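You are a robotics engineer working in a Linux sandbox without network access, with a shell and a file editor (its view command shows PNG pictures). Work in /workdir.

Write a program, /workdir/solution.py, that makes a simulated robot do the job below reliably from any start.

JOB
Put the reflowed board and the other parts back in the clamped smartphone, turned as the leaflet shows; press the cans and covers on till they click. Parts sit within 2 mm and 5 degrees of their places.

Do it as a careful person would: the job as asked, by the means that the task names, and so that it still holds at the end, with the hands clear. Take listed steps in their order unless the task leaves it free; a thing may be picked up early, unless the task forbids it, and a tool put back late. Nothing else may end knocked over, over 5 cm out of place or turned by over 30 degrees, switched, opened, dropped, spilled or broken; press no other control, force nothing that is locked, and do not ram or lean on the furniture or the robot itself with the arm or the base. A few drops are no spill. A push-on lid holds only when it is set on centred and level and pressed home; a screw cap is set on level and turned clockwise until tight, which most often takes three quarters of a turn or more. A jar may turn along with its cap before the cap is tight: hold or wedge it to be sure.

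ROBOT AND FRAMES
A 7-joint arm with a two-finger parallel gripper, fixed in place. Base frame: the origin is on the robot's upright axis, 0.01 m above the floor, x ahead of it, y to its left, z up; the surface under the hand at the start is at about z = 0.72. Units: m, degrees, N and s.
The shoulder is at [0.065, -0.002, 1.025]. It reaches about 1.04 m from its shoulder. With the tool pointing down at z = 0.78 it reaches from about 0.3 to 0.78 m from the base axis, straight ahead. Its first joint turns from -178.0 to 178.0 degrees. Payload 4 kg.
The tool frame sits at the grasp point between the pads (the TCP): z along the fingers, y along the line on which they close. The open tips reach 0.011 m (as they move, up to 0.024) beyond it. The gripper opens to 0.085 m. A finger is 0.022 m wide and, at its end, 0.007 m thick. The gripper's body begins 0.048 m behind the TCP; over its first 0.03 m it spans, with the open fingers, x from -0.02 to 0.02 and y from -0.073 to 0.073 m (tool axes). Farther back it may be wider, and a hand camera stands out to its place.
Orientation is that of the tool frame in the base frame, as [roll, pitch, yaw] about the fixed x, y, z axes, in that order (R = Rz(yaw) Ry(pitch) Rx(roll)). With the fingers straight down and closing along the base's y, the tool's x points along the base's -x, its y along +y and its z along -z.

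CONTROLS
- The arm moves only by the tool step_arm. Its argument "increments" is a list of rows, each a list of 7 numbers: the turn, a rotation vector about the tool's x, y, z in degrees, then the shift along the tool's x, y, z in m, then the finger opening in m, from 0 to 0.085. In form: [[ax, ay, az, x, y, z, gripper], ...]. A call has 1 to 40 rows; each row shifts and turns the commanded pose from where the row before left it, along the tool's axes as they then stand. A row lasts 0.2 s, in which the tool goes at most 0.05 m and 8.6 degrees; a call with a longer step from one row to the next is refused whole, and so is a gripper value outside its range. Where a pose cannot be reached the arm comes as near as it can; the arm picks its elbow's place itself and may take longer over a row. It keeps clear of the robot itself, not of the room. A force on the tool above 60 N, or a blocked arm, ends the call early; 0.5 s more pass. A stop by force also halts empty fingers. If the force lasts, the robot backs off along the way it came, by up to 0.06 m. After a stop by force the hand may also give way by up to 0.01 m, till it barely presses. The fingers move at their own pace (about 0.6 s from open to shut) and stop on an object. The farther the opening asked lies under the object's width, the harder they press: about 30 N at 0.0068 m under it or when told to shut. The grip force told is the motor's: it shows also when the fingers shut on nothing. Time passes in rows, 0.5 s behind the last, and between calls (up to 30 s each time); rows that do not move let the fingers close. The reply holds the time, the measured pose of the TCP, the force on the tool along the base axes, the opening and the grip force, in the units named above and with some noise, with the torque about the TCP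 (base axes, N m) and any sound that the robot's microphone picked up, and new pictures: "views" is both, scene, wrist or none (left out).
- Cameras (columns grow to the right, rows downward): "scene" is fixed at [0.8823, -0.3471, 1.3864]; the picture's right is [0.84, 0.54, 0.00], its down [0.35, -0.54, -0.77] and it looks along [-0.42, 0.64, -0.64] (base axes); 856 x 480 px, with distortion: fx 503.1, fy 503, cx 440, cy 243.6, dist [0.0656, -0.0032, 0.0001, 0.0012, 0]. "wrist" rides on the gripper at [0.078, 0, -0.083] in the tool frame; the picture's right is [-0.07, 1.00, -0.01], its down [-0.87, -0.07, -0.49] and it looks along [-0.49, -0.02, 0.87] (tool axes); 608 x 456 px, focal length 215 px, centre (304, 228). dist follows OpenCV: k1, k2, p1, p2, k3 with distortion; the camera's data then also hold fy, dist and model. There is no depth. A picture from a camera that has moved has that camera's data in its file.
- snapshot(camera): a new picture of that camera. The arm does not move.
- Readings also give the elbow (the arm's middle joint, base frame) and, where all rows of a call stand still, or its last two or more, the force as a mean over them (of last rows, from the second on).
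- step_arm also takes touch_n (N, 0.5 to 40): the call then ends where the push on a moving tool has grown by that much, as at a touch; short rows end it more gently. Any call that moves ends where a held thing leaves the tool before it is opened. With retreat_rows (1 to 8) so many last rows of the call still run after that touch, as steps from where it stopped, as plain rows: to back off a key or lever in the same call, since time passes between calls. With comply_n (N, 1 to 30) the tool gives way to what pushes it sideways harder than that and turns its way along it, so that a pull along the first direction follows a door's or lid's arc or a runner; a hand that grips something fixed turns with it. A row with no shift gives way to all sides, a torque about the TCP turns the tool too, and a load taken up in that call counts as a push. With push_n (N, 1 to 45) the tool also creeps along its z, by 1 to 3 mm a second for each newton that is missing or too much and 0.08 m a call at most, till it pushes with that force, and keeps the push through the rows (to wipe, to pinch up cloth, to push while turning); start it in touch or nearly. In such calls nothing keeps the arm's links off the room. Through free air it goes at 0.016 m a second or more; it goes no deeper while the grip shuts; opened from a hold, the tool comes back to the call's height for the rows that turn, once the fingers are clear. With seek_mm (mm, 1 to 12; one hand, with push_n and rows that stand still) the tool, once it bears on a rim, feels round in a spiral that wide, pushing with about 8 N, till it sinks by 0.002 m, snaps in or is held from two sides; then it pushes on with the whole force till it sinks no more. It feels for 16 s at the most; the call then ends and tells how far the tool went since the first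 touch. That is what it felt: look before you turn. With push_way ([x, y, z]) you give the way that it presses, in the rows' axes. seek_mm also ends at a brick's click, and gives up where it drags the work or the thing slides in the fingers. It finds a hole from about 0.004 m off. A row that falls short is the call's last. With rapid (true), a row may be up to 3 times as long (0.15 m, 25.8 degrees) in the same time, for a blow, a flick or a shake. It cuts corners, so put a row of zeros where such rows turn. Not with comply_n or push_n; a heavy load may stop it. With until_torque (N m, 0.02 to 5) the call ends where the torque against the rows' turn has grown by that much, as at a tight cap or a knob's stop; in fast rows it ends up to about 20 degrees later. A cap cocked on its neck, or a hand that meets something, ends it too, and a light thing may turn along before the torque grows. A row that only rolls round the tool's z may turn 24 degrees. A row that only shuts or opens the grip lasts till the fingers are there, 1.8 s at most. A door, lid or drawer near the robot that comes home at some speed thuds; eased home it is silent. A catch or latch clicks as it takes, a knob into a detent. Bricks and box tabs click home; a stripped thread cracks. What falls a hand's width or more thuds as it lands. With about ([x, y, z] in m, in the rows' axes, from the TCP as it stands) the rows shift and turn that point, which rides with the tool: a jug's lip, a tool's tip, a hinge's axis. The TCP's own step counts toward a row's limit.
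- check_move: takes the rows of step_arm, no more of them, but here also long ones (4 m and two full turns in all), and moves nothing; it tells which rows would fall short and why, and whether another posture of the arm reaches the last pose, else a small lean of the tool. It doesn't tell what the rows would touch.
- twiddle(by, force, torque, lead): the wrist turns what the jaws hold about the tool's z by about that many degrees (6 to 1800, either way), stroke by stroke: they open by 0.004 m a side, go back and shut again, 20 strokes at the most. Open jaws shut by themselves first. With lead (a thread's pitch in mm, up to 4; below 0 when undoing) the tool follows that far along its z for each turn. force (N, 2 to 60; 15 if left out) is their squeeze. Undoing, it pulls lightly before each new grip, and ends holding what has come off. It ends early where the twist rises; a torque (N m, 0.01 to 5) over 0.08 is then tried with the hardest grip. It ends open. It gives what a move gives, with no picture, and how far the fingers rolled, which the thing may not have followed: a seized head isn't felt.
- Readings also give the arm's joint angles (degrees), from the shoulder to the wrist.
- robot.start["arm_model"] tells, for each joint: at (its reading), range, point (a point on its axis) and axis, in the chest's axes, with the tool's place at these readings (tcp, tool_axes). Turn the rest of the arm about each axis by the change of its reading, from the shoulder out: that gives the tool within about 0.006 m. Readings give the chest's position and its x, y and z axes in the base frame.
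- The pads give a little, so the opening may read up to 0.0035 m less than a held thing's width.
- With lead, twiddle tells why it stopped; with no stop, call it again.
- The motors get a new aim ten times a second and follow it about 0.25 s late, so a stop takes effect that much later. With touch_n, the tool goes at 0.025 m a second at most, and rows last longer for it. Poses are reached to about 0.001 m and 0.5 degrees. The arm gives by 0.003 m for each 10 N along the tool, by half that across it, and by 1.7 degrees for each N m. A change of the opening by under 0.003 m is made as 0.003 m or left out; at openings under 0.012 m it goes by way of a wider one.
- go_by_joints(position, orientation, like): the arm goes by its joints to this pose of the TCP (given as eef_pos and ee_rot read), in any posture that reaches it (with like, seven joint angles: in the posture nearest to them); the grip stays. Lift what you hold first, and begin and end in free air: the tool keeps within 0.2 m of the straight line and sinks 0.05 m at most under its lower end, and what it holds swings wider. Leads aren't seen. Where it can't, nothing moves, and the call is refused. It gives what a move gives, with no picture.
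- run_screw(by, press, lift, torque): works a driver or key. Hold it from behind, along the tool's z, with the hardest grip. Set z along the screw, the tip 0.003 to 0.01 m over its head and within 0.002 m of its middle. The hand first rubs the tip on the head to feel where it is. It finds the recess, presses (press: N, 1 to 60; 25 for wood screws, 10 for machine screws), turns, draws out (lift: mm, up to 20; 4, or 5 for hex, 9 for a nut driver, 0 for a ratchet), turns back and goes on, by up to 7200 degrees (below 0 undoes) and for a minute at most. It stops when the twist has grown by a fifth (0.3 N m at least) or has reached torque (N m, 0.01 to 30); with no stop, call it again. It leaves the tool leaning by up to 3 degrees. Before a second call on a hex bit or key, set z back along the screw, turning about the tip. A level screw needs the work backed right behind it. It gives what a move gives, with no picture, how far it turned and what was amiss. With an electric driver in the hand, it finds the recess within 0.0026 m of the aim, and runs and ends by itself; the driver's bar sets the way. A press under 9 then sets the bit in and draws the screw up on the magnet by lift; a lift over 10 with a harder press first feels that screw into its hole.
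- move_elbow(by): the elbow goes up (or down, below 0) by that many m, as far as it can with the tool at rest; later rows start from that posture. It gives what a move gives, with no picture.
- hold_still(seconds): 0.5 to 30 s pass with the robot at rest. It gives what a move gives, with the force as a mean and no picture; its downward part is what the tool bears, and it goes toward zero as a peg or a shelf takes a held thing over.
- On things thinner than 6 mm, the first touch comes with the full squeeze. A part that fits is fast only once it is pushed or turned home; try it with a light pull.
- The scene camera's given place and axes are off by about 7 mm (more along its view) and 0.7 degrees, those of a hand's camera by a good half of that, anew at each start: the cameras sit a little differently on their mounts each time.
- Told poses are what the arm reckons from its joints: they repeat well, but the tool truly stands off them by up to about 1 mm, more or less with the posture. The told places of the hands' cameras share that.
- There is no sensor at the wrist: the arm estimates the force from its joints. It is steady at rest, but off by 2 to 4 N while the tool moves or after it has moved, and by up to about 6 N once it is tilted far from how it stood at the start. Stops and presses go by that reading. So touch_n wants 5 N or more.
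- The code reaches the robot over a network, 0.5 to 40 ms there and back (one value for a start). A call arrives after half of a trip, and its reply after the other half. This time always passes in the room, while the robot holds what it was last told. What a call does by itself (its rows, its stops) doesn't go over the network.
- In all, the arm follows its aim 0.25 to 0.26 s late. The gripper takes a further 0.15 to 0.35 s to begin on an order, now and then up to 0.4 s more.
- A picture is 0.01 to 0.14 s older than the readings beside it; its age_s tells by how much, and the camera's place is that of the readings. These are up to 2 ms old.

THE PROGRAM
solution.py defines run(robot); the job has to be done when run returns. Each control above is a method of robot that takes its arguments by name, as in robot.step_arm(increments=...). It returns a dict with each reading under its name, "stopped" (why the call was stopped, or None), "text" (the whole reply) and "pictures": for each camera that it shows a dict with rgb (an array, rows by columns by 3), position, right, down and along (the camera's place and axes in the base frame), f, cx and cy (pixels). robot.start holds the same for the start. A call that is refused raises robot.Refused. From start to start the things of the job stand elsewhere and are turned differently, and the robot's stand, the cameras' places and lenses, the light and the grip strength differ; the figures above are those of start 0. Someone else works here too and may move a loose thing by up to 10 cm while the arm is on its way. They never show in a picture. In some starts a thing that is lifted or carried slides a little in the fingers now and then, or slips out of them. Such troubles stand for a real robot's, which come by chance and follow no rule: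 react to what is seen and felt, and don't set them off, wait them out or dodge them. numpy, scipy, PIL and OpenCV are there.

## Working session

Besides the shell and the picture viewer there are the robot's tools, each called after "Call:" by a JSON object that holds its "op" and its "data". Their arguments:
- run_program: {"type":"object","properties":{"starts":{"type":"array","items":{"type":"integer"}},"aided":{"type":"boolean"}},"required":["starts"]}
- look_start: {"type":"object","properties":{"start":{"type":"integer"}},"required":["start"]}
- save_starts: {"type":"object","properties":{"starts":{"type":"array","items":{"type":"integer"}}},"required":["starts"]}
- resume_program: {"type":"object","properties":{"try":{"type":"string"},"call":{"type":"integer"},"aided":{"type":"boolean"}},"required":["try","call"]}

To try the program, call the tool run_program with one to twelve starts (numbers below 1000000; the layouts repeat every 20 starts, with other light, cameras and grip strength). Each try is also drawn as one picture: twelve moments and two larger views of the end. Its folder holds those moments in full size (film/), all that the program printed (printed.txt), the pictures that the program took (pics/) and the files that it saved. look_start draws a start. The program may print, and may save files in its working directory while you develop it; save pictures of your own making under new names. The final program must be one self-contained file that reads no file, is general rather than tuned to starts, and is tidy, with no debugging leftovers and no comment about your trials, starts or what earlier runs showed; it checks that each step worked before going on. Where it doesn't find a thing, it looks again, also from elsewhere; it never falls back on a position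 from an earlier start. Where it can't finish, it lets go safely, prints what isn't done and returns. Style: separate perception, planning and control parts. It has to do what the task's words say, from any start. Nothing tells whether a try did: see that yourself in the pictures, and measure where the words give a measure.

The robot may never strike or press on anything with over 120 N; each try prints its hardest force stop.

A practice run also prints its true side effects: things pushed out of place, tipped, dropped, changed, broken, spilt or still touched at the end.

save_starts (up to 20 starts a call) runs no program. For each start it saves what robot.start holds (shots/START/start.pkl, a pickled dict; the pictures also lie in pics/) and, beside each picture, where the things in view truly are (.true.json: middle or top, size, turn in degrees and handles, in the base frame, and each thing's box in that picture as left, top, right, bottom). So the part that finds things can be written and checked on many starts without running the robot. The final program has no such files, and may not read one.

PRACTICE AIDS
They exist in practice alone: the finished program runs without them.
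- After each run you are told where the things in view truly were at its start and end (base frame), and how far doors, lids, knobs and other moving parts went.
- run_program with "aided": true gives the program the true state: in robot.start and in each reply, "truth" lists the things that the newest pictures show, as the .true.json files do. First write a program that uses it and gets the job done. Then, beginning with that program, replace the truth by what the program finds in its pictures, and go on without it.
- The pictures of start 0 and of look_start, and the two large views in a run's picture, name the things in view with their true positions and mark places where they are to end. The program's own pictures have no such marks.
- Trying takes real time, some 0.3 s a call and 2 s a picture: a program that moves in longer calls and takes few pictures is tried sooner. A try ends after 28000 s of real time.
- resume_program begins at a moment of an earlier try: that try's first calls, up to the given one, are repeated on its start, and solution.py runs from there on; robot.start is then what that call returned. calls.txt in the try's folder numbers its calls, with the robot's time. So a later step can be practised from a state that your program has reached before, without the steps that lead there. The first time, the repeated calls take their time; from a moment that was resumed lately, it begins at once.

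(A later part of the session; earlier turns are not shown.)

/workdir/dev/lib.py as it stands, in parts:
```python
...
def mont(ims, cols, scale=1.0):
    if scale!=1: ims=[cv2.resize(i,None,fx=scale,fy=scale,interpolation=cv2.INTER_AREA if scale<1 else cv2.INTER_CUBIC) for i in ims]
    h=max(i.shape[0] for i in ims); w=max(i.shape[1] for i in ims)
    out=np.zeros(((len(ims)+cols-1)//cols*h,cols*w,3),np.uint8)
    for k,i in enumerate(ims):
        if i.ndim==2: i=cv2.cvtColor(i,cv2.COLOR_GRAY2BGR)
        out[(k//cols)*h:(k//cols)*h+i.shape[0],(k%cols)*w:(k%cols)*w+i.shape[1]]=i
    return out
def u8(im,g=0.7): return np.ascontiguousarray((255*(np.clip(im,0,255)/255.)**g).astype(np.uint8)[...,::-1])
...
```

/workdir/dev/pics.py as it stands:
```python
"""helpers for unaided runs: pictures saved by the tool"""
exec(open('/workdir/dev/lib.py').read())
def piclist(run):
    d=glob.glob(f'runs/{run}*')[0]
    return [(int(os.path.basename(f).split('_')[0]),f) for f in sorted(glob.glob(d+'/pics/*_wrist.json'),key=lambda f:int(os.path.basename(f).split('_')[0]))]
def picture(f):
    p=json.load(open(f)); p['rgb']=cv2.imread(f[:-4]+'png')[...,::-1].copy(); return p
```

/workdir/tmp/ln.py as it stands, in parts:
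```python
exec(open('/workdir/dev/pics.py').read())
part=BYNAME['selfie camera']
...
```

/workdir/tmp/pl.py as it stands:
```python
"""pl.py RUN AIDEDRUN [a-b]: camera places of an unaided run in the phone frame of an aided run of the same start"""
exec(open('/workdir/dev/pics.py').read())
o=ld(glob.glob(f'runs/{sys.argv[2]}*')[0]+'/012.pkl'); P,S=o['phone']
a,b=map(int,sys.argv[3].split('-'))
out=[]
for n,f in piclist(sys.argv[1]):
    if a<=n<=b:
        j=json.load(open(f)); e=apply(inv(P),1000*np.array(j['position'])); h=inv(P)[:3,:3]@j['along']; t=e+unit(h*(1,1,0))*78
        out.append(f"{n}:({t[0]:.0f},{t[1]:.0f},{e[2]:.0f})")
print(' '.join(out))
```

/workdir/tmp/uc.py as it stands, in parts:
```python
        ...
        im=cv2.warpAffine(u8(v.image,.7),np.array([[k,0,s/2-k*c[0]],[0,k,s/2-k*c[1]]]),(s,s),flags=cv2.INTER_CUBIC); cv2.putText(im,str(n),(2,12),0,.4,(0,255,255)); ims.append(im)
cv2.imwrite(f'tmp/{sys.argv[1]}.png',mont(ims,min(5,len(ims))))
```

```bash
cd /workdir && export OMP_NUM_THREADS=1 && cat dev/lib.py | head -60; python tmp/pl.py 051_start176 049_start156 0-2000; python tmp/pl.py 051_start178 049_start158 0-2000
```

```text
import glob, pickle, sys, time, os
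_src=[f for f in sorted(glob.glob('/workdir/src/*.py'))]
for _f in _src: exec(compile(open(_f).read(),_f,'exec'))
np.set_printoptions(suppress=True, precision=2, linewidth=200)
def mont(ims, cols, scale=1.0):
    if scale!=1: ims=[cv2.resize(i,None,fx=scale,fy=scale,interpolation=cv2.INTER_AREA if scale<1 else cv2.INTER_CUBIC) for i in ims]
    h=max(i.shape[0] for i in ims); w=max(i.shape[1] for i in ims)
    out=np.zeros(((len(ims)+cols-1)//cols*h,cols*w,3),np.uint8)
    for k,i in enumerate(ims):
        if i.ndim==2: i=cv2.cvtColor(i,cv2.COLOR_GRAY2BGR)
        out[(k//cols)*h:(k//cols)*h+i.shape[0],(k%cols)*w:(k%cols)*w+i.shape[1]]=i
    return out
def u8(im,g=0.7): return np.ascontiguousarray((255*(np.clip(im,0,255)/255.)**g).astype(np.uint8)[...,::-1])
def ld(f): return pickle.load(open(f,'rb'))
def toolof(o): return pose(1000*np.array(o['eef_pos']),Rotation.from_euler('xyz',o['ee_rot'],degrees=True).as_matrix())
def truths(d):
    T={}
    for f in sorted(glob.glob(d+'/*.pkl')):
        for t in ld(f).get('truth',[]): T[t['name']]=t
    return T
M11=pose((-1.27,-3.54,-4.27),rot((0.01,0.04,-0.26)))
M1=pose((3.41,1.8,-0.62),rot((-0.02,0.08,-0.22)))
BYNAME={p.name:p for p in PARTS}
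def overlay(v,body,others=(),size=300,pad=6,g=0.7):
    e=Edges(v,body,others,3); P=v.project(body.to_base(np.vstack([q.rim(2)[0] for q in body.prisms])))
    P=np.clip(P,0,v.image.shape[1::-1]); c=(P.min(0)+P.max(0))/2; k=size/(np.ptp(P,axis=0).max()+2*pad)
    im=cv2.warpAffine(u8(v.image,g),np.array([[k,0,size/2-k*c[0]],[0,k,size/2-k*c[1]]]),(size,size),flags=cv2.INTER_CUBIC)
    if len(e.points):
        off,st=e.peaks(.8)
        for p,o,s in zip(e.pixels,off,st):
            cv2.circle(im,tuple(np.rint(((p-c)*k+size/2)*16).astype(int)),14,(0,255,0) if abs(o)<.7 and s>.2 else (0,0,255),-1,cv2.LINE_AA,4)
    return im
def scat(x,y,title,w=400,h=300):
    im=np.full((h,w,3),255,np.uint8); x=np.array(x,float); y=np.array(y,float)
    lo=np.array([x.min(),y.min()]); hi=np.array([x.max(),y.max()]); m=(hi-lo)*.06+1e-6; lo-=m; hi+=m
    f=lambda a,b:(int((a-lo[0])/(hi[0]-lo[0])*w),int(h-(b-lo[1])/(hi[1]-lo[1])*h))
    for k in (0,1):
        st=[s for s in (.01,.02,.05,.1,.2,.5,1,2,5,10,20,50,100,200,500) if (hi[k]-lo[k])/s<11][0]
        for t in np.arange(np.ceil(lo[k]/st),hi[k]/st)*st:
            p,q=(f(t,lo[1]),f(t,hi[1])) if k==0 else (f(lo[0],t),f(hi[0],t))
            cv2.line(im,p,q,(150,)*3 if abs(t)<1e-9 else (225,)*3); cv2.putText(im,f'{t:.3g}',(p[0]+1,p[1]-2),0,.33,(0,0,0))
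    for a,b in zip(x,y): cv2.circle(im,f(a,b),2,(200,0,0),-1)
    cv2.putText(im,title,(40,12),0,.42,(0,0,200)); cv2.rectangle(im,(0,0),(w-1,h-1),(0,0,0)); return im
import json
def shot_truth(s):
    t=json.load(open(glob.glob(f'shots/{s}/pics/*scene.true.json')[0])); return [v for v in t.values() if isinstance(v,list)][0]
TRIED=[]
def log(*a): pass
def vw(f):
    o=ld(f); p=o['pictures']['wrist']; p['rgb']=cv2.imdecode(p['rgb'],1)
    v=View(p,o['mount'],[fingers(toolof(o),o['finger_gap']*1000)],o['gain']); v.o=o; return v
0:(-198,-129,361) 3:(1,-27,245) 6:(64,-34,199) 9:(14,10,144) 12:(-3,2,132) 15:(-12,-55,136) 18:(-76,4,131) 20:(-12,23,135) 23:(14,-4,211) 55:(-149,29,173) 58:(-274,29,173) 60:(-272,-140,173) 63:(-148,-142,173) 65:(169,-147,173) 68:(316,-154,173) 70:(325,-1,178) 73:(171,22,173) 76:(-141,-32,117) 78:(-157,-4,113) 80:(-136,53,113) 97:(9,59,121) 111:(9,42,123) 113:(10,-18,122) 127:(-254,-2,116) 129:(-284,6,113) 131:(-263,62,113) 148:(-4,44,123) 162:(-1,45,123) 165:(-60,45,123) 181:(-199,-16,116) 184:(-259,54,113) 186:(-199,48,113) 202:(19,38,123) 216:(18,39,123) 218:(-41,39,123) 235:(-191,-79,116) 237:(-204,-70,113) 240:(-194,-11,113) 260:(-115,9,118) 263:(-117,-45,118) 265:(-148,28,173) 267:(-275,28,173) 269:(-272,-141,173) 271:(-148,-142,174) 274:(169,-147,173) 276:(316,-153,173) 278:(325,-0,178) 280:(171,22,173) 292:(-124,-18,118) 294:(-125,-72,118) 296:(-148,28,173) 298:(-274,28,173) 301:(-271,-142,174) 303:(-147,-142,174) 305:(170,-146,172) 307:(316,-154,173) 309:(324,-0,177) 311:(171,22,173) 325:(-124,-18,118) 327:(-125,-72,118) 329:(-148,28,173) 332:(-274,28,173) 334:(-272,-142,173) 336:(-148,-142,173) 338:(169,-147,173) 340:(316,-154,172) 342:(324,-1,178) 344:(172,22,173) 386:(-140,21,118) 388:(-139,-34,118) 390:(-177,-10,113) 392:(-137,35,113) 408:(-19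,43,124) 421:(-18,44,123) 424:(-79,43,123) 436:(-227,-70,116) 438:(-189,-44,113) 440:(-237,-7,113) 455:(-21,28,124) 468:(-22,35,123) 470:(-21,-25,123) 491:(-19,31,123) 493:(-78,30,123) 505:(-142,-95,116) 508:(-131,-77,113) 510:(-145,-18,113) 524:(-21,70,123) 537:(-21,63,123) 540:(-21,3,123) 552:(-271,-57,116) 554:(-286,-46,113) 556:(-288,14,113) 570:(1,70,123) 583:(0,66,123) 585:(1,7,123) 598:(-281,-109,116) 600:(-305,-99,113) 602:(-299,-40,113) 615:(18,70,123) 627:(18,67,123) 629:(19,6,123) 642:(-170,-204,116) 644:(-166,-178,113) 646:(-180,-120,113) 660:(-10,-76,123) 673:(-10,-62,123) 675:(-10,-1,123) 687:(-197,-132,116) 689:(-252,-34,114) 692:(-203,-69,114) 705:(-25,-55,123) 718:(-24,-55,122) 720:(-24,-115,123) 733:(-238,-122,116) 735:(-280,-106,113) 737:(-250,-55,113) 750:(11,-58,124) 763:(11,-58,124) 765:(-48,-58,123) 778:(-154,-147,116) 780:(-105,-100,113) 782:(-161,-79,113) 796:(18,-56,123) 809:(18,-57,123) 811:(79,-57,122) 824:(134,41,116) 826:(151,135,102) 828:(157,85,112) 842:(1,-7,119) 855:(1,-11,123) 858:(2,-70,123) 870:(-244,-186,116) 872:(-268,-178,113) 874:(-261,-118,113) 888:(-4,-54,122) 900:(-3,-54,123) 902:(-3,-114,123) 918:(133,-64,116) 920:(108,-17,112) 922:(166,-7,113) 936:(12,37,122) 948:(12,37,123) 950:(-48,37,123) 969:(129,-143,116) 971:(88,-102,113) 973:(148,-91,113) 987:(7,-18,123) 1040:(333,-7,142) 1042:(-149,28,173) 1044:(-274,29,173) 1046:(-272,-141,174) 1048:(-148,-142,173) 1050:(169,-147,173) 1052:(316,-154,173) 1054:(324,-1,179) 1056:(171,21,173) 1090:(325,-4,188) 1092:(293,-41,183) 1095:(349,-68,137) 1097:(333,-15,137) 1117:(332,-2,191) 1119:(302,-35,183) 1123:(350,-89,138) 1125:(335,-36,138) 1140:(14,-51,140) 1154:(1,4,123) 1156:(1,-56,123)
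0:(-374,-189,299) 3:(-11,-29,243) 6:(58,-31,205) 9:(10,11,144) 12:(-5,4,129) 15:(-12,-53,134) 18:(-75,2,129) 20:(-14,21,133) 23:(13,-6,209) 54:(-148,31,171) 56:(-274,32,172) 59:(-273,-138,171) 61:(-148,-139,172) 64:(169,-146,171) 66:(316,-154,170) 69:(324,-0,176) 72:(171,22,171) 75:(-113,19,114) 77:(-107,46,112) 79:(-112,105,111) 96:(5,17,119) 110:(5,34,121) 112:(5,94,121) 127:(-230,35,115) 129:(-248,45,111) 131:(-239,103,111) 148:(0,45,122) 160:(0,45,121) 163:(-60,45,121) 179:(-172,26,114) 182:(-232,89,111) 184:(-172,88,111) 200:(20,38,121) 214:(19,39,121) 216:(-40,38,121) 232:(-110,-44,114) 234:(-120,-33,111) 236:(-105,25,111) 251:(-18,44,121) 264:(-18,44,121) 266:(-79,44,121) 279:(-201,-32,114) 281:(-223,-28,112) 283:(-209,30,111) 298:(-22,31,121) 312:(-22,38,121) 314:(-22,-21,120) 327:(-154,-36,115) 329:(-137,-14,111) 331:(-162,41,111) 346:(-23,74,121) 359:(-22,66,121) 361:(-22,7,121) 374:(-206,-87,114) 376:(-225,-74,112) 378:(-214,-16,111) 392:(1,73,122) 405:(1,70,121) 408:(1,10,121) 420:(-248,-78,115) 422:(-244,-62,111) 424:(-267,-6,111) 438:(18,74,121) 450:(19,70,122) 453:(19,10,122) 465:(-128,-162,114) 467:(-125,-138,111) 469:(-126,-77,111) 484:(-14,-79,121) 498:(-14,-65,121) 500:(-14,-5,121) 502:(-12,-69,116) 504:(-24,-123,116) 506:(-8,-54,121) 508:(-22,-112,121) 521:(-162,-92,115) 523:(-112,-25,111) 525:(-172,-26,111) 539:(-26,-54,122) 552:(-26,-54,121) 554:(-26,-114,121) 566:(-247,-24,115) 568:(-278,-12,111) 570:(-257,44,111) 584:(13,-62,121) 597:(13,-62,121) 599:(-48,-61,121) 612:(-111,-99,114) 614:(-55,-28,111) 616:(-116,-32,111) 631:(27,-61,121) 644:(27,-61,121) 646:(-33,-62,121) 658:(132,28,114) 661:(143,26,111) 663:(156,84,110) 677:(1,-8,116) 689:(1,-9,121) 691:(1,-68,121) 704:(-206,-154,115) 706:(-210,-143,112) 708:(-216,-84,111) 722:(-3,-54,120) 734:(-4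,-53,121) 736:(-4,-113,121) 753:(117,-81,114) 755:(89,-22,111) 757:(149,-27,111) 771:(13,37,120) 783:(13,37,121) 785:(-47,37,121) 803:(105,-163,114) 805:(103,-95,110) 807:(158,-121,111) 821:(16,-20,121) 876:(287,-151,136) 878:(308,-119,112) 880:(255,-146,113) 896:(1,58,114) 908:(2,6,121) 910:(1,-54,121)
```

```bash
cd /workdir && export OMP_NUM_THREADS=1 && cat > tmp/full.py <<'EOF'
"""full.py OUT RUN cols scale n,n,...: whole wrist pictures of a run"""
exec(open('/workdir/dev/pics.py').read())
L=dict(piclist(sys.argv[2])); ims=[]
for n in map(int,sys.argv[5].split(',')):
    im=u8(picture(L[n])['rgb'].astype(float),.75); cv2.putText(im,str(n),(4,22),0,.8,(0,255,255),2); ims.append(im)
cv2.imwrite(f'tmp/{sys.argv[1]}.png',mont(ims,int(sys.argv[3]),float(sys.argv[4])))
EOF
python tmp/full.py k125 051_start176 3 0.9 235,240,260,292,325,386; sed -n '222,385p' runs/051_start176/calls.txt | awk '{printf "%s:%s:%s ", $1,$2,substr($4,1,4)}'
```

```text
222:299.3:step 223:300.3:step 224:302.0:step 225:306.7:go_b 226:307.4:step 227:308.8:go_b 228:309.5:step 229:313.7:go_b 230:314.4:step 231:316.4:go_b 232:317.9:step 233:320.4:go_b 234:321.1:step 235:322.6:go_b 236:323.3:step 237:325.8:go_b 238:326.6:step 239:328.5:go_b 240:329.3:step 241:332.1:go_b 242:332.8:step 243:335.0:go_b 244:335.7:step 245:341.1:go_b 246:342.9:step 247:344.6:step 248:345.4:step 249:346.1:step 250:346.8:step 251:349.2:step 252:350.5:step 253:352.0:step 254:353.0:go_b 255:353.7:step 256:355.0:go_b 257:355.8:step 258:360.2:go_b 259:360.9:step 260:362.4:go_b 261:363.1:step 262:365.5:go_b 263:366.3:step 264:367.7:go_b 265:368.5:step 266:370.8:go_b 267:371.6:step 268:373.5:go_b 269:374.3:step 270:377.1:go_b 271:377.8:step 272:379.9:go_b 273:380.6:step 274:385.9:go_b 275:387.9:step 276:389.6:step 277:390.4:step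 278:391.1:step 279:391.9:step 280:392.6:step 281:393.3:step 282:395.7:step 283:397.0:step 284:398.6:step 285:399.5:go_b 286:400.2:step 287:401.5:go_b 288:402.2:step 289:405.6:go_b 290:406.3:step 291:407.7:go_b 292:408.5:step 293:410.9:go_b 294:411.6:step 295:413.3:go_b 296:414.0:step 297:416.4:go_b 298:417.1:step 299:418.9:go_b 300:419.7:step 301:422.5:go_b 302:423.2:step 303:425.4:go_b 304:426.1:step 305:433.0:go_b 306:435.9:go_b 307:438.2:go_b 308:439.9:step 309:442.1:step 310:442.8:step 311:443.5:step 312:444.3:step 313:445.0:step 314:445.8:step 315:446.5:step 316:447.3:step 317:448.6:step 318:449.8:step 319:451.0:step 320:452.4:step 321:453.3:step 322:455.4:step 323:457.2:go_b 324:459.6:go_b 325:463.6:go_b 326:465.7:go_b 327:468.0:go_b 328:471.8:go_b 329:472.6:go_b 330:474.5:step 331:475.2:step 332:476.0:step 333:476.7:step 334:477.5:step 335:478.6:step 336:479.6:step 337:481.7:step 338:485.6:go_b 339:487.9:go_b 340:489.9:go_b 341:491.5:step 342:494.4:go_b 343:495.1:step 344:496.5:go_b 345:497.2:step 346:502.5:go_b 347:503.2:step 348:504.5:go_b 349:505.2:step 350:506.1:go_b 351:507.4:step 352:508.3:step 353:509.1:step 354:509.8:step 355:510.6:step 356:511.3:step 357:512.7:step 358:514.0:step 359:515.2:step 360:516.5:step 361:517.4:step 362:518.5:step 363:521.1:go_b 364:521.9:step 365:522.7:go_b 366:523.5:step 367:524.2:step 368:524.9:step 369:525.7:step 370:526.4:step 371:527.1:step 372:528.6:step 373:529.5:step 374:530.3:step 375:531.8:step 376:532.6:go_b 377:533.3:step 378:534.3:go_b 379:535.1:step 380:536.6:go_b 381:538.1:step 382:539.0:step 383:539.8:step 384:540.5:step 385:541.3:step 
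```

View /workdir/tmp/k125.png

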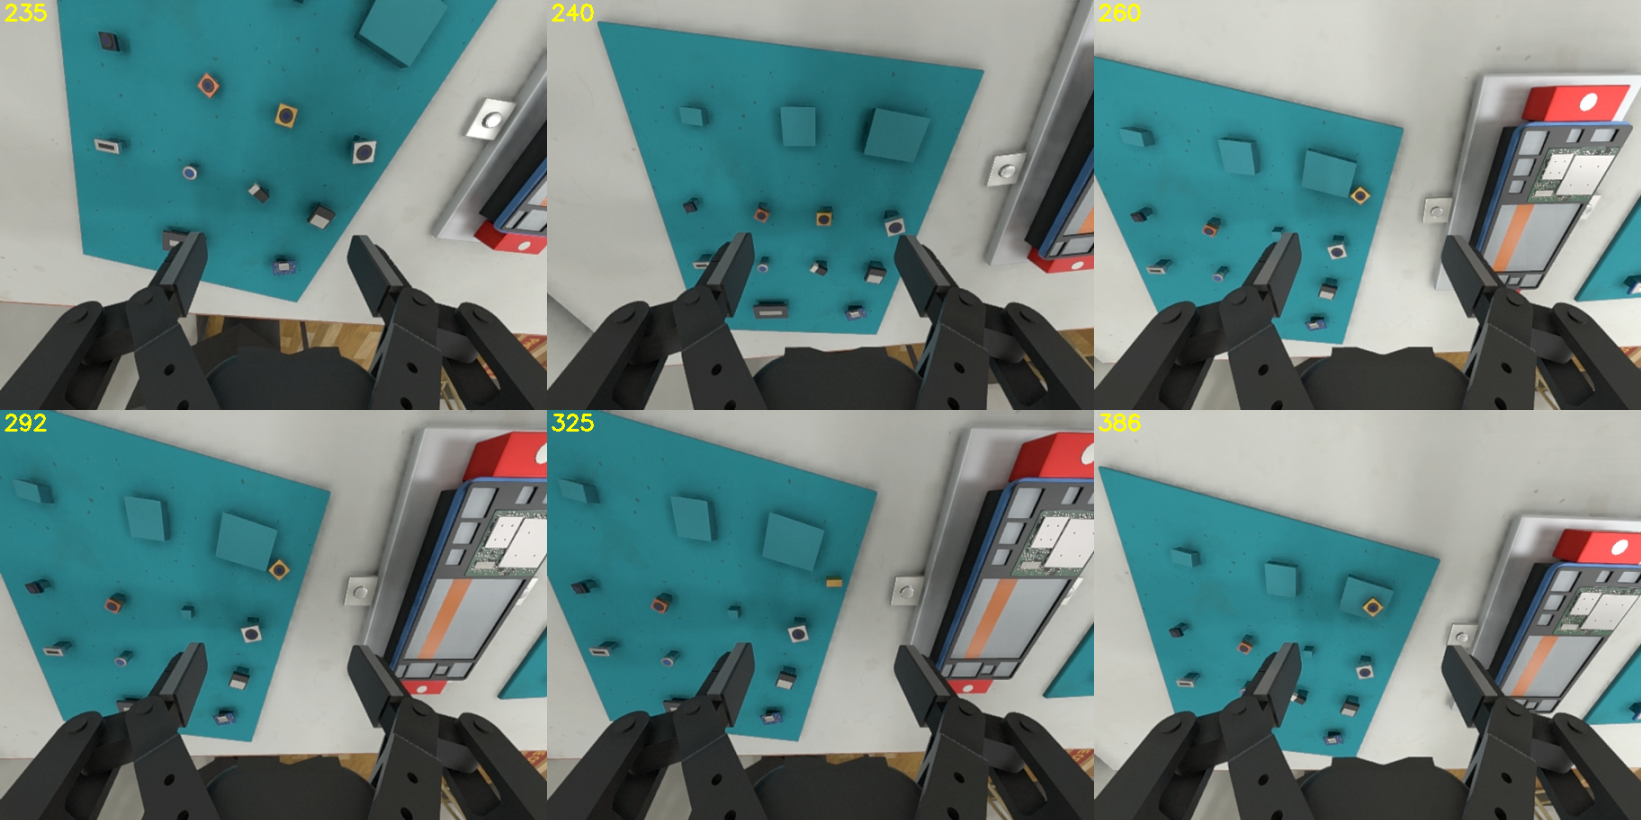

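```bash
cd /workdir && grep -n "^class \|^def \|^# [A-Z]" solution.py | sed -n '40,200p'
```

```text
401:def fingers(tool, gap):
412:# Perception: pictures
415:def white_balance(picture):
422:def tones(colours):
428:def likeness(seen, expected):
436:class View:
478:# Perception: searching a picture for a thing
481:def from_above(bodies, points):
489:def scattered(points, count):
498:class Pattern:
528:class Chart:
549:class Sighting:
555:def sight(view, pattern, centre, radius, scales, count=3, taken=()):
599:# Perception: fitting a body's edges to pictures
602:class Edges:
654:class Fit:
661:def align(views, body, spread, others=(), search=True, rounds=3):
705:def calibrate(views, bodies):
723:# Perception: telling the parts apart
726:def resemblance(view, body, others=()):
751:def shows_mark(views, body):
768:def by_lens(views, body, phone, reach, rises=(0,)):
789:def by_edges(views, part, body, phone):
798:def corners(part, body):
803:def right_way_round(view, tray):
810:def judge(part, body, score, views, others):
828:def better(*fits):
832:def best_fit(part, sightings, scale, more_views=(), others=(), credible=bool):
849:def scan(view, part, patterns, phone, levels, taken):
860:def find_mats(views, phone, step=2.0):
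876:def identify(views, phone):
892:# Control: the arm
895:class Trouble(Exception):
899:class Hopeless(Trouble):
903:class Kinematics:
987:class Arm:
1130:# Planning: where to look
1139:def intrusion(phone, tool):
1146:def raised(phone, tool, gap=0.0, height=TRAVEL_HEIGHT):
1151:def stand_under(part, body, mats):
1158:class Lookout:
1431:# Planning: how to hold a part
1445:class Grasp:
1471:def fingertips(tool, gap, travel=0.0, margin=0.6):
1479:def hand_hull(tool, gap, travel=0.0, margin=0.6):
1493:def overlap(points, bodies):
1504:def release_height(part, tool, width, phone):
1509:def holds(part, body, leans):
1528:def grasps(part, body, on_stand, phone, obstacles, kinematics):
1544:def slanting(point, heading, slant, gap):
1549:def lying_blocks(part, body):
1561:def upset(part, body):
1568:def rolled(part, grasp, slant):
1579:def laid_down(part, grasp, slant, stand, phone, kinematics):
1593:def pinches(part, body, stand, phone, obstacles, kinematics):
1611:def choose(choices, phone, kinematics, failed, height=TRAVEL_HEIGHT, suits=bool):
1624:def slides(part, body, phone, obstacles, kinematics):
1649:def nudges(part, body, phone, obstacles, kinematics):
1668:def within_reach(T, phone, kinematics):
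1674:def pressing_pose(part, body, phone, obstacles, kinematics, heading):
1692:# Planning: the job
1701:def looks_seated(part, offset):
1707:def hides(cover, part):
1713:class Job:
2035:def run(robot):
```

```bash
cd /workdir && export OMP_NUM_THREADS=1 && python tmp/full.py k126 051_start176 3 0.9 70,1040,1090,1117,1140,1156; for s in 167 168 169 170 171 172 173 174 175 177; do a=$(ls -d runs/04[89]_start$((s-20)) | tail -1 | cut -d/ -f2); echo "== $s $a"; python tmp/pl.py 051_start$s $a 70-2000; done
```

```text
== 167 048_start147
71:(173,15,172) 75:(-140,-41,114) 77:(-139,-15,112) 79:(-132,45,111) 95:(17,57,119) 110:(17,41,121) 112:(17,-18,121) 126:(-249,-35,114) 128:(-257,-26,111) 130:(-260,33,111) 147:(-3,38,122) 161:(-3,39,121) 163:(-64,39,121) 177:(-193,-36,114) 179:(-262,18,112) 181:(-203,23,112) 198:(16,32,121) 211:(16,33,121) 214:(-44,33,121) 233:(-171,-99,115) 235:(-163,-87,111) 237:(-171,-28,112) 252:(-22,38,121) 266:(-22,38,121) 268:(-82,38,122) 281:(-215,-97,114) 283:(-230,-96,111) 285:(-223,-37,111) 300:(-15,27,121) 314:(-15,34,121) 316:(-15,-25,122) 329:(-128,-101,114) 331:(-131,-84,112) 333:(-118,-25,111) 348:(-14,69,122) 362:(-15,63,121) 364:(-15,3,122) 377:(-259,-96,115) 379:(-277,-86,111) 381:(-273,-26,111) 394:(8,69,122) 408:(8,66,122) 410:(8,6,121) 423:(-257,-152,115) 425:(-339,-104,112) 427:(-280,-96,111) 441:(18,57,122) 453:(18,56,121) 455:(-42,56,121) 469:(-134,-224,114) 471:(-159,-119,112) 473:(-132,-172,111) 488:(-2,-44,122) 501:(-2,-57,121) 503:(-2,-117,121) 516:(-171,-156,115) 518:(-119,-83,112) 520:(-179,-78,112) 534:(-19,-59,122) 547:(-19,-59,121) 549:(-19,-119,121) 561:(-214,-154,114) 563:(-200,-138,111) 565:(-222,-82,111) 579:(16,-58,121) 592:(16,-58,121) 594:(15,-117,121) 607:(-132,-155,114) 609:(-73,-75,111) 611:(-133,-77,111) 626:(24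,-67,122) 639:(23,-67,121) 641:(-36,-67,121) 653:(151,31,115) 656:(150,139,111) 658:(167,81,111) 672:(8,-13,117) 685:(9,-13,121) 687:(8,-72,121) 700:(-208,-221,114) 702:(-209,-211,112) 704:(-217,-152,111) 718:(4,-57,120) 730:(3,-57,121) 732:(3,-117,121) 747:(131,-66,114) 749:(105,-5,112) 751:(164,-16,111) 765:(10,32,120) 778:(10,32,121) 780:(-50,32,121) 795:(110,-154,114) 797:(109,-96,111) 799:(168,-110,112) 813:(11,-26,121) 868:(337,-55,136) 870:(335,-132,109) 873:(351,-74,110) 889:(8,-50,114) 901:(8,2,121) 903:(7,-58,121)
== 168 048_start148
71:(319,9,168) 73:(161,24,169) 76:(-164,37,112) 78:(-173,66,108) 80:(-155,123,109) 97:(14,19,117) 111:(15,33,119) 113:(15,94,119) 127:(-270,41,112) 129:(-281,54,109) 131:(-278,113,109) 148:(1,49,119) 162:(-3,50,119) 164:(-62,50,119) 178:(-218,39,112) 181:(-269,112,109) 183:(-210,112,109) 198:(17,43,119) 212:(16,44,118) 214:(-43,44,119) 228:(-237,-70,112) 230:(-234,-64,109) 232:(-244,-4,109) 247:(-23,49,119) 261:(-20,48,119) 263:(-79,48,119) 276:(-196,-19,112) 278:(-214,-13,109) 280:(-196,45,109) 294:(-28,25,119) 308:(-28,33,119) 310:(-28,-27,119) 323:(-155,-18,112) 325:(-145,-4,109) 327:(-147,55,109) 342:(-28,66,119) 355:(-29,59,119) 357:(-29,-1,119) 370:(-281,-18,112) 372:(-297,-3,109) 374:(-291,55,109) 388:(-6,66,119) 401:(-7,63,119) 404:(-7,2,119) 416:(-279,-71,112) 418:(-285,-58,109) 420:(-294,1,109) 434:(10,67,119) 446:(9,63,119) 448:(10,3,118) 461:(-161,-133,112) 464:(-160,-26,109) 466:(-134,-80,109) 479:(-16,-40,119) 493:(-16,-54,118) 495:(-16,-114,118) 507:(-196,-71,112) 509:(-200,-62,109) 511:(-195,-3,109) 525:(-23,-51,120) 538:(-24,-52,120) 540:(-84,-51,119) 553:(-238,-18,112) 555:(-261,-3,109) 557:(-241,53,109) 570:(9,-51,119) 584:(9,-50,119) 586:(-51,-50,119) 598:(-157,-70,112) 600:(-200,-12,109) 602:(-142,2,109) 616:(23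,-50,119) 629:(23,-50,119) 631:(-37,-50,119) 644:(136,-16,112) 646:(140,-20,109) 648:(172,31,109) 668:(-4,-19,130) 670:(-26,-70,130) 672:(12,-67,108) 674:(6,-7,108) 690:(-7,-12,115) 703:(-7,-12,118) 705:(-7,-72,119) 718:(-233,-136,112) 720:(-292,-70,109) 722:(-232,-62,109) 736:(-3,-50,119) 748:(-2,-50,119) 750:(-62,-50,119) 767:(110,-112,111) 769:(109,-40,108) 771:(164,-62,109) 785:(11,43,117) 798:(10,42,118) 800:(-50,43,118) 817:(83,-187,112) 819:(169,-168,109) 821:(114,-143,108) 836:(12,-13,119) 888:(221,-175,134) 891:(311,-170,109) 893:(251,-167,109) 912:(67,-36,179) 914:(37,-82,180) 916:(99,-103,123) 918:(76,-49,123) 932:(-7,1,113) 944:(-6,1,119) 946:(-6,-58,119)
== 169 048_start149
70:(-188,36,109) 89:(23,24,117) 104:(23,40,120) 106:(23,100,119) 122:(-270,-49,112) 125:(-314,-43,109) 127:(-310,17,109) 144:(-4,62,119) 156:(-5,62,120) 159:(-64,62,119) 173:(-211,-45,113) 175:(-171,20,109) 178:(-230,8,109) 194:(15,27,119) 208:(15,28,119) 210:(75,27,119) 229:(-224,-112,113) 231:(-188,-42,109) 234:(-245,-60,109) 249:(-24,33,119) 262:(-24,33,119) 264:(36,33,120) 277:(-180,-106,113) 279:(-224,-101,110) 282:(-214,-43,109) 296:(-38,26,120) 310:(-38,33,119) 312:(-38,-27,119) 325:(-135,-105,113) 327:(-183,-78,109) 329:(-159,-23,109) 344:(-37,69,120) 358:(-38,62,119) 360:(-38,2,120) 373:(-273,-114,113) 375:(-320,-106,110) 377:(-317,-46,109) 390:(-14,70,120) 404:(-15,67,119) 406:(-14,6,120) 419:(-266,-168,113) 421:(-298,-164,109) 423:(-311,-105,109) 436:(3,69,120) 449:(3,66,119) 451:(3,7,119) 464:(-123,-227,112) 466:(-147,-205,110) 468:(-158,-146,110) 482:(-26,-45,119) 496:(-25,-60,119) 498:(-25,-120,119) 518:(-25,-59,119) 520:(-28,-119,119) 533:(-172,-163,113) 535:(-134,-107,109) 537:(-194,-109,109) 551:(-41,-61,120) 565:(-41,-61,120) 567:(-41,-121,120) 579:(-219,-166,112) 581:(-194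,-133,110) 583:(-250,-113,109) 597:(6,-74,119) 610:(7,-74,120) 612:(67,-74,119) 625:(-127,-158,113) 627:(-84,-105,109) 629:(-144,-103,109) 643:(23,-45,120) 657:(23,-46,120) 659:(-36,-45,119) 675:(158,2,112) 678:(187,118,109) 680:(197,60,110) 694:(-14,-14,114) 707:(-14,-14,119) 709:(-14,-74,119) 722:(-208,-231,113) 724:(-177,-171,109) 726:(-235,-181,109) 741:(-5,-74,120) 753:(-5,-74,120) 755:(55,-74,120) 770:(155,-117,112) 772:(231,-89,109) 774:(176,-64,109) 788:(8,26,118) 801:(8,26,120) 803:(69,26,120) 822:(142,-200,112) 824:(133,-120,109) 826:(193,-121,109) 840:(11,-4,120) 895:(327,-33,135) 898:(360,73,102) 900:(364,18,107) 917:(337,-14,179) 919:(313,-63,180) 921:(364,27,108) 923:(370,-32,108) 942:(337,-14,180) 944:(313,-64,179) 946:(362,95,97) 948:(364,45,108) 964:(-14,-51,111) 977:(-14,0,120) 979:(-14,-60,119)
== 170 049_start150
70:(330,-5,168) 72:(176,14,168) 75:(-120,7,111) 78:(-121,109,108) 80:(-156,61,108) 102:(-31,38,113) 104:(-20,-16,113) 107:(-140,25,168) 109:(-266,29,168) 111:(-263,-139,167) 113:(-137,-142,168) 116:(175,-156,168) 118:(318,-162,168) 120:(331,-4,168) 123:(177,15,168) 168:(-142,62,113) 170:(-123,10,113) 173:(-141,121,108) 175:(-153,62,108) 190:(10,56,116) 204:(10,40,118) 206:(10,-20,118) 219:(-238,34,111) 221:(-286,34,112) 224:(-273,93,112) 240:(-2,48,122) 252:(-3,49,118) 254:(56,49,118) 267:(-180,19,111) 269:(-151,77,108) 271:(-210,83,108) 287:(16,43,118) 301:(16,43,118) 303:(76,43,118) 320:(-166,-48,111) 322:(-137,13,108) 324:(-196,17,108) 339:(-24,47,118) 352:(-24,48,118) 354:(37,48,118) 367:(-213,-35,112) 369:(-271,-38,108) 371:(-250,18,108) 386:(-23,25,119) 399:(-23,32,119) 402:(-23,-27,118) 414:(-116,-61,111) 416:(-146,-48,108) 418:(-141,10,108) 433:(-23,69,118) 446:(-23,62,118) 449:(-23,2,118) 461:(-263,-22,112) 463:(-317,-18,108) 465:(-301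,39,109) 479:(1,69,118) 492:(1,66,118) 494:(1,5,118) 507:(-273,-77,112) 509:(-255,-20,108) 511:(-315,-21,109) 525:(18,67,119) 538:(18,67,119) 540:(78,67,118) 552:(-138,-180,112) 555:(-176,-166,109) 557:(-174,-106,109) 571:(-9,-47,119) 584:(-10,-61,118) 586:(-10,-121,118) 599:(-172,-102,112) 601:(-150,-57,109) 603:(-208,-41,108) 617:(-27,-62,118) 631:(-27,-62,118) 633:(-27,-122,118) 645:(-220,-90,111) 647:(-226,-81,108) 649:(-259,-31,108) 662:(8,-61,119) 676:(8,-61,118) 678:(9,-121,118) 690:(-130,-111,111) 692:(-102,-65,109) 694:(-160,-48,109) 709:(23,-59,118) 722:(23,-59,118) 724:(83,-60,118) 736:(177,35,111) 738:(178,35,109) 740:(186,94,108) 755:(1,-15,114) 768:(1,-15,118) 770:(0,-75,118) 782:(-227,-155,111) 784:(-211,-103,108) 786:(-270,-99,108) 802:(-4,-60,118) 814:(-4,-60,118) 816:(55,-60,118) 830:(168,-77,112) 832:(119,-17,108) 834:(178,-9,109) 849:(8,38,117) 861:(8,39,118) 863:(-52,39,118) 879:(150,-161,112) 881:(122,-90,108) 884:(182,-94,108) 898:(10,-19,118) 963:(373,-12,134) 965:(380,54,107) 967:(393,-5,107) 990:(220,33,178) 992:(209,-20,178) 994:(248,30,178) 996:(233,-22,178) 998:(196,70,108) 1000:(250,45,108) 1012:(1,-1,110) 1025:(1,-1,117) 1027:(1,-61,118)
== 171 048_start151
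71:(329,-0,173) 73:(174,16,172) 76:(-133,-37,115) 78:(-165,-9,112) 80:(-137,45,113) 97:(14,58,120) 111:(14,43,122) 113:(14,-18,122) 127:(-242,21,116) 129:(-287,28,112) 132:(-265,84,113) 148:(-5,44,123) 162:(-5,44,122) 165:(-65,43,122) 178:(-188,-10,116) 180:(-153,38,113) 183:(-209,61,113) 199:(15,48,122) 213:(16,48,122) 215:(76,48,122) 234:(-186,-76,115) 236:(-197,-68,113) 238:(-206,-9,113) 253:(-24,43,123) 267:(-23,43,123) 269:(-84,43,123) 282:(-255,-100,116) 284:(-232,-74,112) 286:(-282,-39,113) 301:(-19,27,123) 314:(-18,34,123) 316:(-19,-25,122) 329:(-144,-102,116) 331:(-125,-71,112) 333:(-164,-26,113) 348:(-19,71,123) 362:(-19,63,122) 364:(-18,4,123) 377:(-276,-27,115) 379:(-257,13,112) 381:(-310,40,112) 394:(5,71,123) 408:(5,68,123) 410:(5,8,122) 423:(-296,-76,116) 425:(-347,-73,113) 427:(-329,-16,112) 441:(24,71,123) 454:(23,68,122) 456:(23,8,122) 470:(-193,-208,115) 472:(-209,-104,113) 474:(-238,-157,113) 489:(-5,-46,122) 502:(-5,-60,123) 504:(-5,-120,122) 517:(-209,-127,116) 519:(-185,-90,113) 521:(-238,-60,112) 535:(-22,-61,123) 549:(-22,-61,123) 551:(-22,-121,123) 563:(-232,-53,116) 565:(-236,-43,113) 567:(-257,13,112) 581:(13,-60,123) 594:(13,-61,123) 596:(13,-120,123) 608:(-167,-156,116) 610:(-132,-97,113) 613:(-192,-86,112) 627:(23,-55,122) 640:(23,-56,123) 642:(83,-55,123) 655:(166,30,116) 657:(166,30,113) 659:(190,85,112) 675:(-5,-14,117) 688:(-5,-14,122) 690:(-5,46,122) 704:(-269,-165,116) 706:(-253,-128,112) 708:(-308,-104,113) 724:(-5,-55,123) 736:(-5,-55,122) 738:(55,-54,122) 752:(150,-81,115) 755:(118,-18,112) 757:(179,-23,112) 771:(9,37,121) 783:(9,36,122) 785:(-50,36,122) 800:(137,-167,115) 802:(131,-105,112) 804:(191,-112,113) 818:(12,-23,122) 872:(258,-183,137) 874:(306,-243,117) 876:(295,-186,117) 892:(5,-25,115) 905:(5,1,123) 907:(5,-59,122)
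== 172 048_start152
70:(-168,33,114) 72:(-186,61,111) 74:(-172,119,110) 90:(5,65,119) 105:(4,48,121) 107:(4,-12,121) 121:(-280,9,114) 123:(-299,12,111) 125:(-302,72,110) 142:(-2,52,121) 156:(1,52,121) 159:(-59,52,121) 172:(-221,23,114) 175:(-285,72,111) 177:(-227,91,110) 193:(22,46,121) 207:(22,46,121) 209:(-38,46,121) 230:(-182,-34,114) 232:(-243,13,111) 234:(-187,35,111) 249:(-18,51,121) 263:(-18,51,121) 265:(-77,52,120) 278:(-229,-45,114) 280:(-241,-41,111) 282:(-248,18,111) 297:(-29,37,121) 311:(-29,40,121) 313:(-30,-20,121) 326:(-136,-22,115) 328:(-131,-4,111) 330:(-147,54,111) 344:(-29,77,121) 358:(-29,70,120) 360:(-29,10,121) 373:(-276,-57,114) 375:(-290,-47,111) 377:(-303,12,111) 391:(-5,77,121) 404:(-5,74,121) 406:(-5,14,121) 419:(-262,-114,114) 421:(-268,-102,111) 423:(-290,-46,111) 437:(13,78,121) 450:(13,74,121) 452:(13,14,121) 465:(-112,-152,114) 467:(-112,-128,111) 469:(-123,-70,111) 484:(-15,-41,121) 497:(-15,-55,121) 499:(-15,-115,121) 512:(-164,-90,114) 514:(-225,-36,110) 516:(-167,-23,111) 530:(-33,-57,121) 544:(-33,-57,121) 546:(-32,-116,121) 558:(-214,-103,114) 560:(-215,-93,111) 562:(-236,-37,111) 576:(4,-55,121) 589:(4,-55,121) 591:(4,-115,121) 604:(-121,-81,114) 606:(-72,-31,111) 608:(-132,-20,110) 622:(17,-66,121) 635:(16,-66,121) 638:(76,-66,121) 650:(118,-7,113) 652:(134,96,111) 654:(142,37,111) 669:(-4,-8,115) 682:(-5,-8,120) 684:(-5,-69,121) 696:(-195,-171,114) 699:(-201,-162,111) 701:(-215,-104,111) 715:(-9,-55,120) 727:(-9,-55,121) 729:(-9,-114,121) 747:(132,-111,114) 749:(106,-52,111) 751:(165,-51,111) 765:(15,45,119) 777:(16,44,121) 779:(-45,43,120) 795:(131,-200,113) 797:(89,-150,110) 799:(149,-144,111) 813:(4,-23,120) 871:(272,-155,136) 873:(336,-100,111) 877:(291,-140,111) 892:(-5,6,113) 905:(-5,6,120) 907:(-5,-54,121)
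== 173 048_start153
71:(-185,9,113) 74:(-228,102,110) 76:(-202,48,110) 93:(22,60,118) 107:(21,44,120) 109:(21,-16,120) 123:(-294,-30,113) 125:(-283,-15,110) 127:(-307,40,110) 144:(-3,33,120) 158:(-0,33,119) 160:(-60,33,120) 176:(-240,-12,113) 179:(-304,19,110) 181:(-249,42,110) 197:(20,26,119) 211:(21,26,119) 213:(-40,27,120) 230:(-201,-63,113) 232:(-260,-33,110) 234:(-205,-8,110) 249:(-18,32,120) 263:(-18,31,120) 265:(-78,32,120) 278:(-229,-130,113) 280:(-253,-129,110) 282:(-237,-70,110) 297:(-10,30,120) 311:(-11,37,119) 313:(-11,-23,120) 326:(-158,-51,113) 328:(-137,-24,109) 330:(-160,31,110) 345:(-10,72,120) 358:(-10,65,120) 360:(-10,4,120) 373:(-286,-91,113) 375:(-287,-75,110) 378:(-302,-18,110) 391:(12,72,120) 405:(12,68,119) 407:(12,8,119) 420:(-270,-146,112) 422:(-261,-123,110) 424:(-287,-69,110) 437:(30,72,120) 450:(30,69,120) 452:(30,9,120) 464:(-130,-169,113) 467:(-115,-139,109) 469:(-127,-80,109) 483:(-24,-78,120) 497:(-24,-64,120) 499:(-24,-4,120) 512:(-186,-115,113) 514:(-145,-38,110) 516:(-206,-36,110) 529:(-14,-54,120) 543:(-14,-55,119) 545:(-14,-115,119) 557:(-244,-77,113) 559:(-276,-68,110) 561:(-250,-13,110) 575:(12,-72,120) 588:(11,-72,120) 590:(-48,-72,120) 602:(-146,-100,112) 605:(-211,-30,110) 607:(-153,-47,109) 621:(27,-72,119) 634:(26,-72,119) 636:(-33,-72,119) 649:(119,-38,112) 651:(89,54,109) 653:(125,4,110) 668:(13,-10,115) 681:(12,-10,120) 683:(12,-70,120) 695:(-203,-193,113) 697:(-189,-173,110) 699:(-211,-118,110) 714:(8,-54,118) 726:(8,-54,120) 728:(7,-114,120) 741:(141,-131,112) 743:(114,-92,109) 745:(173,-82,109) 760:(13,26,118) 772:(13,25,119) 774:(-46,25,119) 789:(149,-208,113) 791:(105,-164,110) 793:(164,-163,109) 808:(5,-6,119) 864:(355,-66,143) 866:(304,-86,122) 868:(354,-55,123) 882:(26,-30,128) 895:(12,4,120) 897:(12,-56,120)
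== 174 048_start154
71:(-178,1,113) 74:(-133,40,112) 90:(14,55,122) 104:(15,39,123) 106:(15,-20,123) 120:(-235,15,116) 122:(-267,24,113) 125:(-247,80,113) 140:(3,36,123) 153:(0,36,123) 155:(-61,35,123) 171:(-185,-7,116) 173:(-145,51,112) 175:(-205,62,112) 190:(10,44,123) 203:(10,44,123) 205:(70,45,123) 219:(-180,-65,116) 222:(-227,-57,113) 224:(-193,-8,113) 239:(-20,34,123) 253:(-17,34,123) 255:(-76,34,123) 268:(-222,-51,116) 270:(-198,-33,113) 272:(-237,11,113) 286:(-13,26,123) 299:(-13,34,122) 301:(-14,-26,122) 314:(-157,-131,116) 316:(-195,-116,113) 319:(-164,-65,113) 333:(-14,66,123) 347:(-14,59,122) 349:(-14,-1,123) 362:(-236,-95,115) 364:(-212,-55,113) 366:(-266,-28,112) 380:(7,66,123) 393:(7,62,123) 395:(7,2,123) 408:(-275,-78,116) 410:(-311,-73,113) 412:(-297,-15,113) 426:(23,66,122) 438:(23,63,123) 440:(23,3,122) 453:(-182,-184,116) 455:(-227,-162,113) 457:(-190,-115,113) 471:(-2,-36,123) 484:(-2,-50,123) 486:(-2,-110,123) 499:(-193,-115,116) 501:(-228,-110,113) 503:(-209,-53,113) 516:(-28,-47,123) 530:(-27,-47,123) 532:(32,-47,123) 549:(-261,-31,116) 551:(-302,-23,112) 553:(-278,31,113) 567:(15,-60,123) 580:(11,-61,123) 582:(-49,-60,123) 594:(-141,-85,116) 597:(-99,-25,112) 599:(-158,-16,113) 612:(24,-60,123) 625:(24,-61,123) 627:(-36,-61,122) 640:(192,44,116) 642:(202,140,99) 644:(200,91,112) 658:(7,-5,119) 673:(7,-9,123) 675:(7,-69,123) 687:(-245,-153,116) 690:(-223,-113,113) 692:(-278,-88,113) 706:(-8,-47,123) 718:(-8,-47,123) 720:(52,-47,123) 738:(195,-51,115) 740:(167,-12,113) 742:(224,5,112) 756:(11,28,122) 768:(11,29,123) 770:(-49,28,123) 786:(192,-131,116) 788:(187,-89,112) 790:(243,-66,113) 804:(14,-25,123) 858:(280,-137,138) 860:(274,-192,117) 862:(292,-135,117) 879:(7,-23,117) 891:(8,3,123) 893:(7,-57,123)
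== 175 048_start155
70:(340,-6,170) 73:(188,15,170) 76:(-105,-45,114) 79:(-101,68,110) 81:(-142,25,110) 97:(16,24,118) 112:(16,39,121) 114:(15,-20,121) 128:(-212,0,114) 130:(-199,34,118) 132:(-255,55,119) 149:(3,44,128) 162:(2,48,120) 164:(1,-13,120) 179:(-155,-23,113) 181:(-142,21,110) 183:(-201,36,110) 199:(15,47,120) 213:(15,47,120) 215:(76,46,120) 236:(-194,-70,113) 238:(-187,-36,110) 240:(-243,-15,110) 255:(-23,52,120) 269:(-23,52,120) 271:(37,51,120) 284:(-149,-86,114) 286:(-159,-90,110) 288:(-190,-39,110) 303:(-16,26,121) 316:(-17,33,120) 318:(-17,-27,120) 331:(-114,-157,113) 333:(-114,-123,111) 336:(-169,-100,110) 350:(-17,68,120) 364:(-17,61,121) 366:(-17,1,120) 379:(-241,-49,113) 381:(-296,-58,111) 383:(-287,1,110) 397:(6,68,121) 410:(7,65,121) 412:(6,5,121) 425:(-257,-99,113) 427:(-318,-112,110) 429:(-306,-54,110) 443:(24,69,120) 456:(24,66,121) 458:(24,5,120) 471:(-140,-214,114) 473:(-179,-215,111) 475:(-193,-157,110) 490:(-3,-44,121) 503:(-3,-59,121) 505:(-3,-119,121) 518:(-164,-137,113) 520:(-198,-33,110) 522:(-222,-88,111) 535:(-27,-54,121) 549:(-26,-54,121) 551:(33,-54,120) 563:(-210,-117,113) 565:(-228,-119,110) 567:(-260,-69,110) 581:(14,-59,121) 594:(14,-59,121) 596:(13,-118,121) 608:(-101,-109,114) 610:(-94,-82,110) 613:(-145,-50,110) 627:(22,-53,121) 640:(21,-53,121) 642:(82,-53,120) 655:(166,34,113) 657:(182,39,111) 659:(161,95,110) 674:(-6,-15,115) 686:(-6,-15,120) 688:(-5,45,121) 700:(-222,-178,113) 702:(-223,-156,110) 704:(-278,-132,111) 720:(-5,-53,121) 732:(-5,-53,121) 734:(55,-53,121) 748:(181,-73,114) 751:(230,-7,111) 753:(171,2,111) 767:(9,45,119) 779:(9,45,120) 781:(69,45,121) 795:(185,-167,114) 798:(96,-114,111) 800:(156,-106,111) 814:(10,-12,120) 870:(335,22,136) 872:(346,25,111) 874:(329,83,112) 888:(340,43,181) 891:(328,-11,180) 893:(338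,50,112) 895:(320,108,112) 910:(7,52,113) 922:(6,0,121) 924:(6,-59,121)
== 177 049_start157
72:(328,-1,168) 75:(173,17,169) 78:(-171,24,112) 80:(-162,54,109) 82:(-187,109,109) 98:(12,56,117) 113:(12,40,119) 115:(13,-20,119) 138:(12,40,120) 140:(14,-20,119) 154:(-279,-19,112) 156:(-285,-10,109) 158:(-302,48,109) 175:(-5,43,119) 188:(-5,43,119) 191:(-64,43,119) 206:(-225,1,112) 209:(-299,42,109) 211:(-244,65,109) 227:(16,38,119) 241:(14,37,119) 243:(-45,37,119) 262:(-229,-64,112) 264:(-295,-40,109) 267:(-249,-1,108) 281:(-24,42,120) 295:(-24,41,119) 297:(-84,42,119) 310:(-185,-47,112) 312:(-175,-41,109) 314:(-196,15,109) 329:(-20,25,119) 343:(-20,33,119) 345:(-20,-27,119) 358:(-141,-38,112) 360:(-141,-21,109) 362:(-148,39,109) 377:(-20,67,119) 390:(-20,61,119) 392:(-20,1,119) 405:(-209,-118,112) 407:(-217,-107,109) 409:(-226,-48,109) 423:(3,68,119) 436:(3,65,119) 438:(4,5,119) 451:(-251,-133,112) 453:(-329,-100,109) 455:(-276,-72,109) 469:(16,61,120) 481:(18,61,120) 483:(-43,61,119) 496:(-112,-155,112) 498:(-94,-123,109) 500:(-124,-71,109) 515:(-6,-45,119) 528:(-6,-58,119) 530:(-6,-119,118) 542:(-166,-103,112) 545:(-126,-17,109) 547:(-184,-32,109) 560:(-23,-59,119) 573:(-23,-59,119) 576:(-22,-120,119) 588:(-269,-80,112) 590:(-268,-68,109) 592:(-294,-14,109) 605:(11,-58,119) 619:(11,-58,119) 621:(12,-118,118) 633:(-126,-89,112) 635:(-192,-43,109) 637:(-135,-24,109) 652:(23,-62,119) 665:(22,-63,119) 667:(-37,-63,119) 680:(143,28,112) 682:(143,134,100) 684:(157,84,108) 698:(3,-14,114) 712:(3,-13,119) 714:(4,-74,119) 726:(-186,-183,112) 728:(-175,-166,109) 730:(-205,-115,109) 744:(-0,-59,118) 757:(-0,-58,119) 759:(1,-119,119) 774:(141,-81,112) 776:(107,-26,109) 778:(167,-20,109) 793:(8,36,118) 805:(8,36,119) 807:(-52,36,119) 824:(138,-165,112) 826:(-145,25,169) 828:(-270,26,169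) 830:(-267,-144,169) 832:(-143,-145,169) 835:(171,-152,168) 837:(316,-158,169) 839:(327,-1,170) 841:(173,17,169) 865:(164,-116,114) 868:(137,-164,114) 870:(-145,25,169) 872:(-270,26,168) 874:(-266,-143,169) 876:(-143,-145,169) 878:(171,-152,169) 880:(317,-158,168) 882:(327,-1,170) 884:(173,17,169) 925:(164,-117,114) 927:(138,-165,114) 930:(137,-121,107) 932:(194,-103,107) 946:(11,-22,119) 1001:(227,-177,134) 1003:(239,-141,109) 1005:(299,-133,109) 1021:(3,52,112) 1034:(3,1,119) 1036:(4,-59,119)
```

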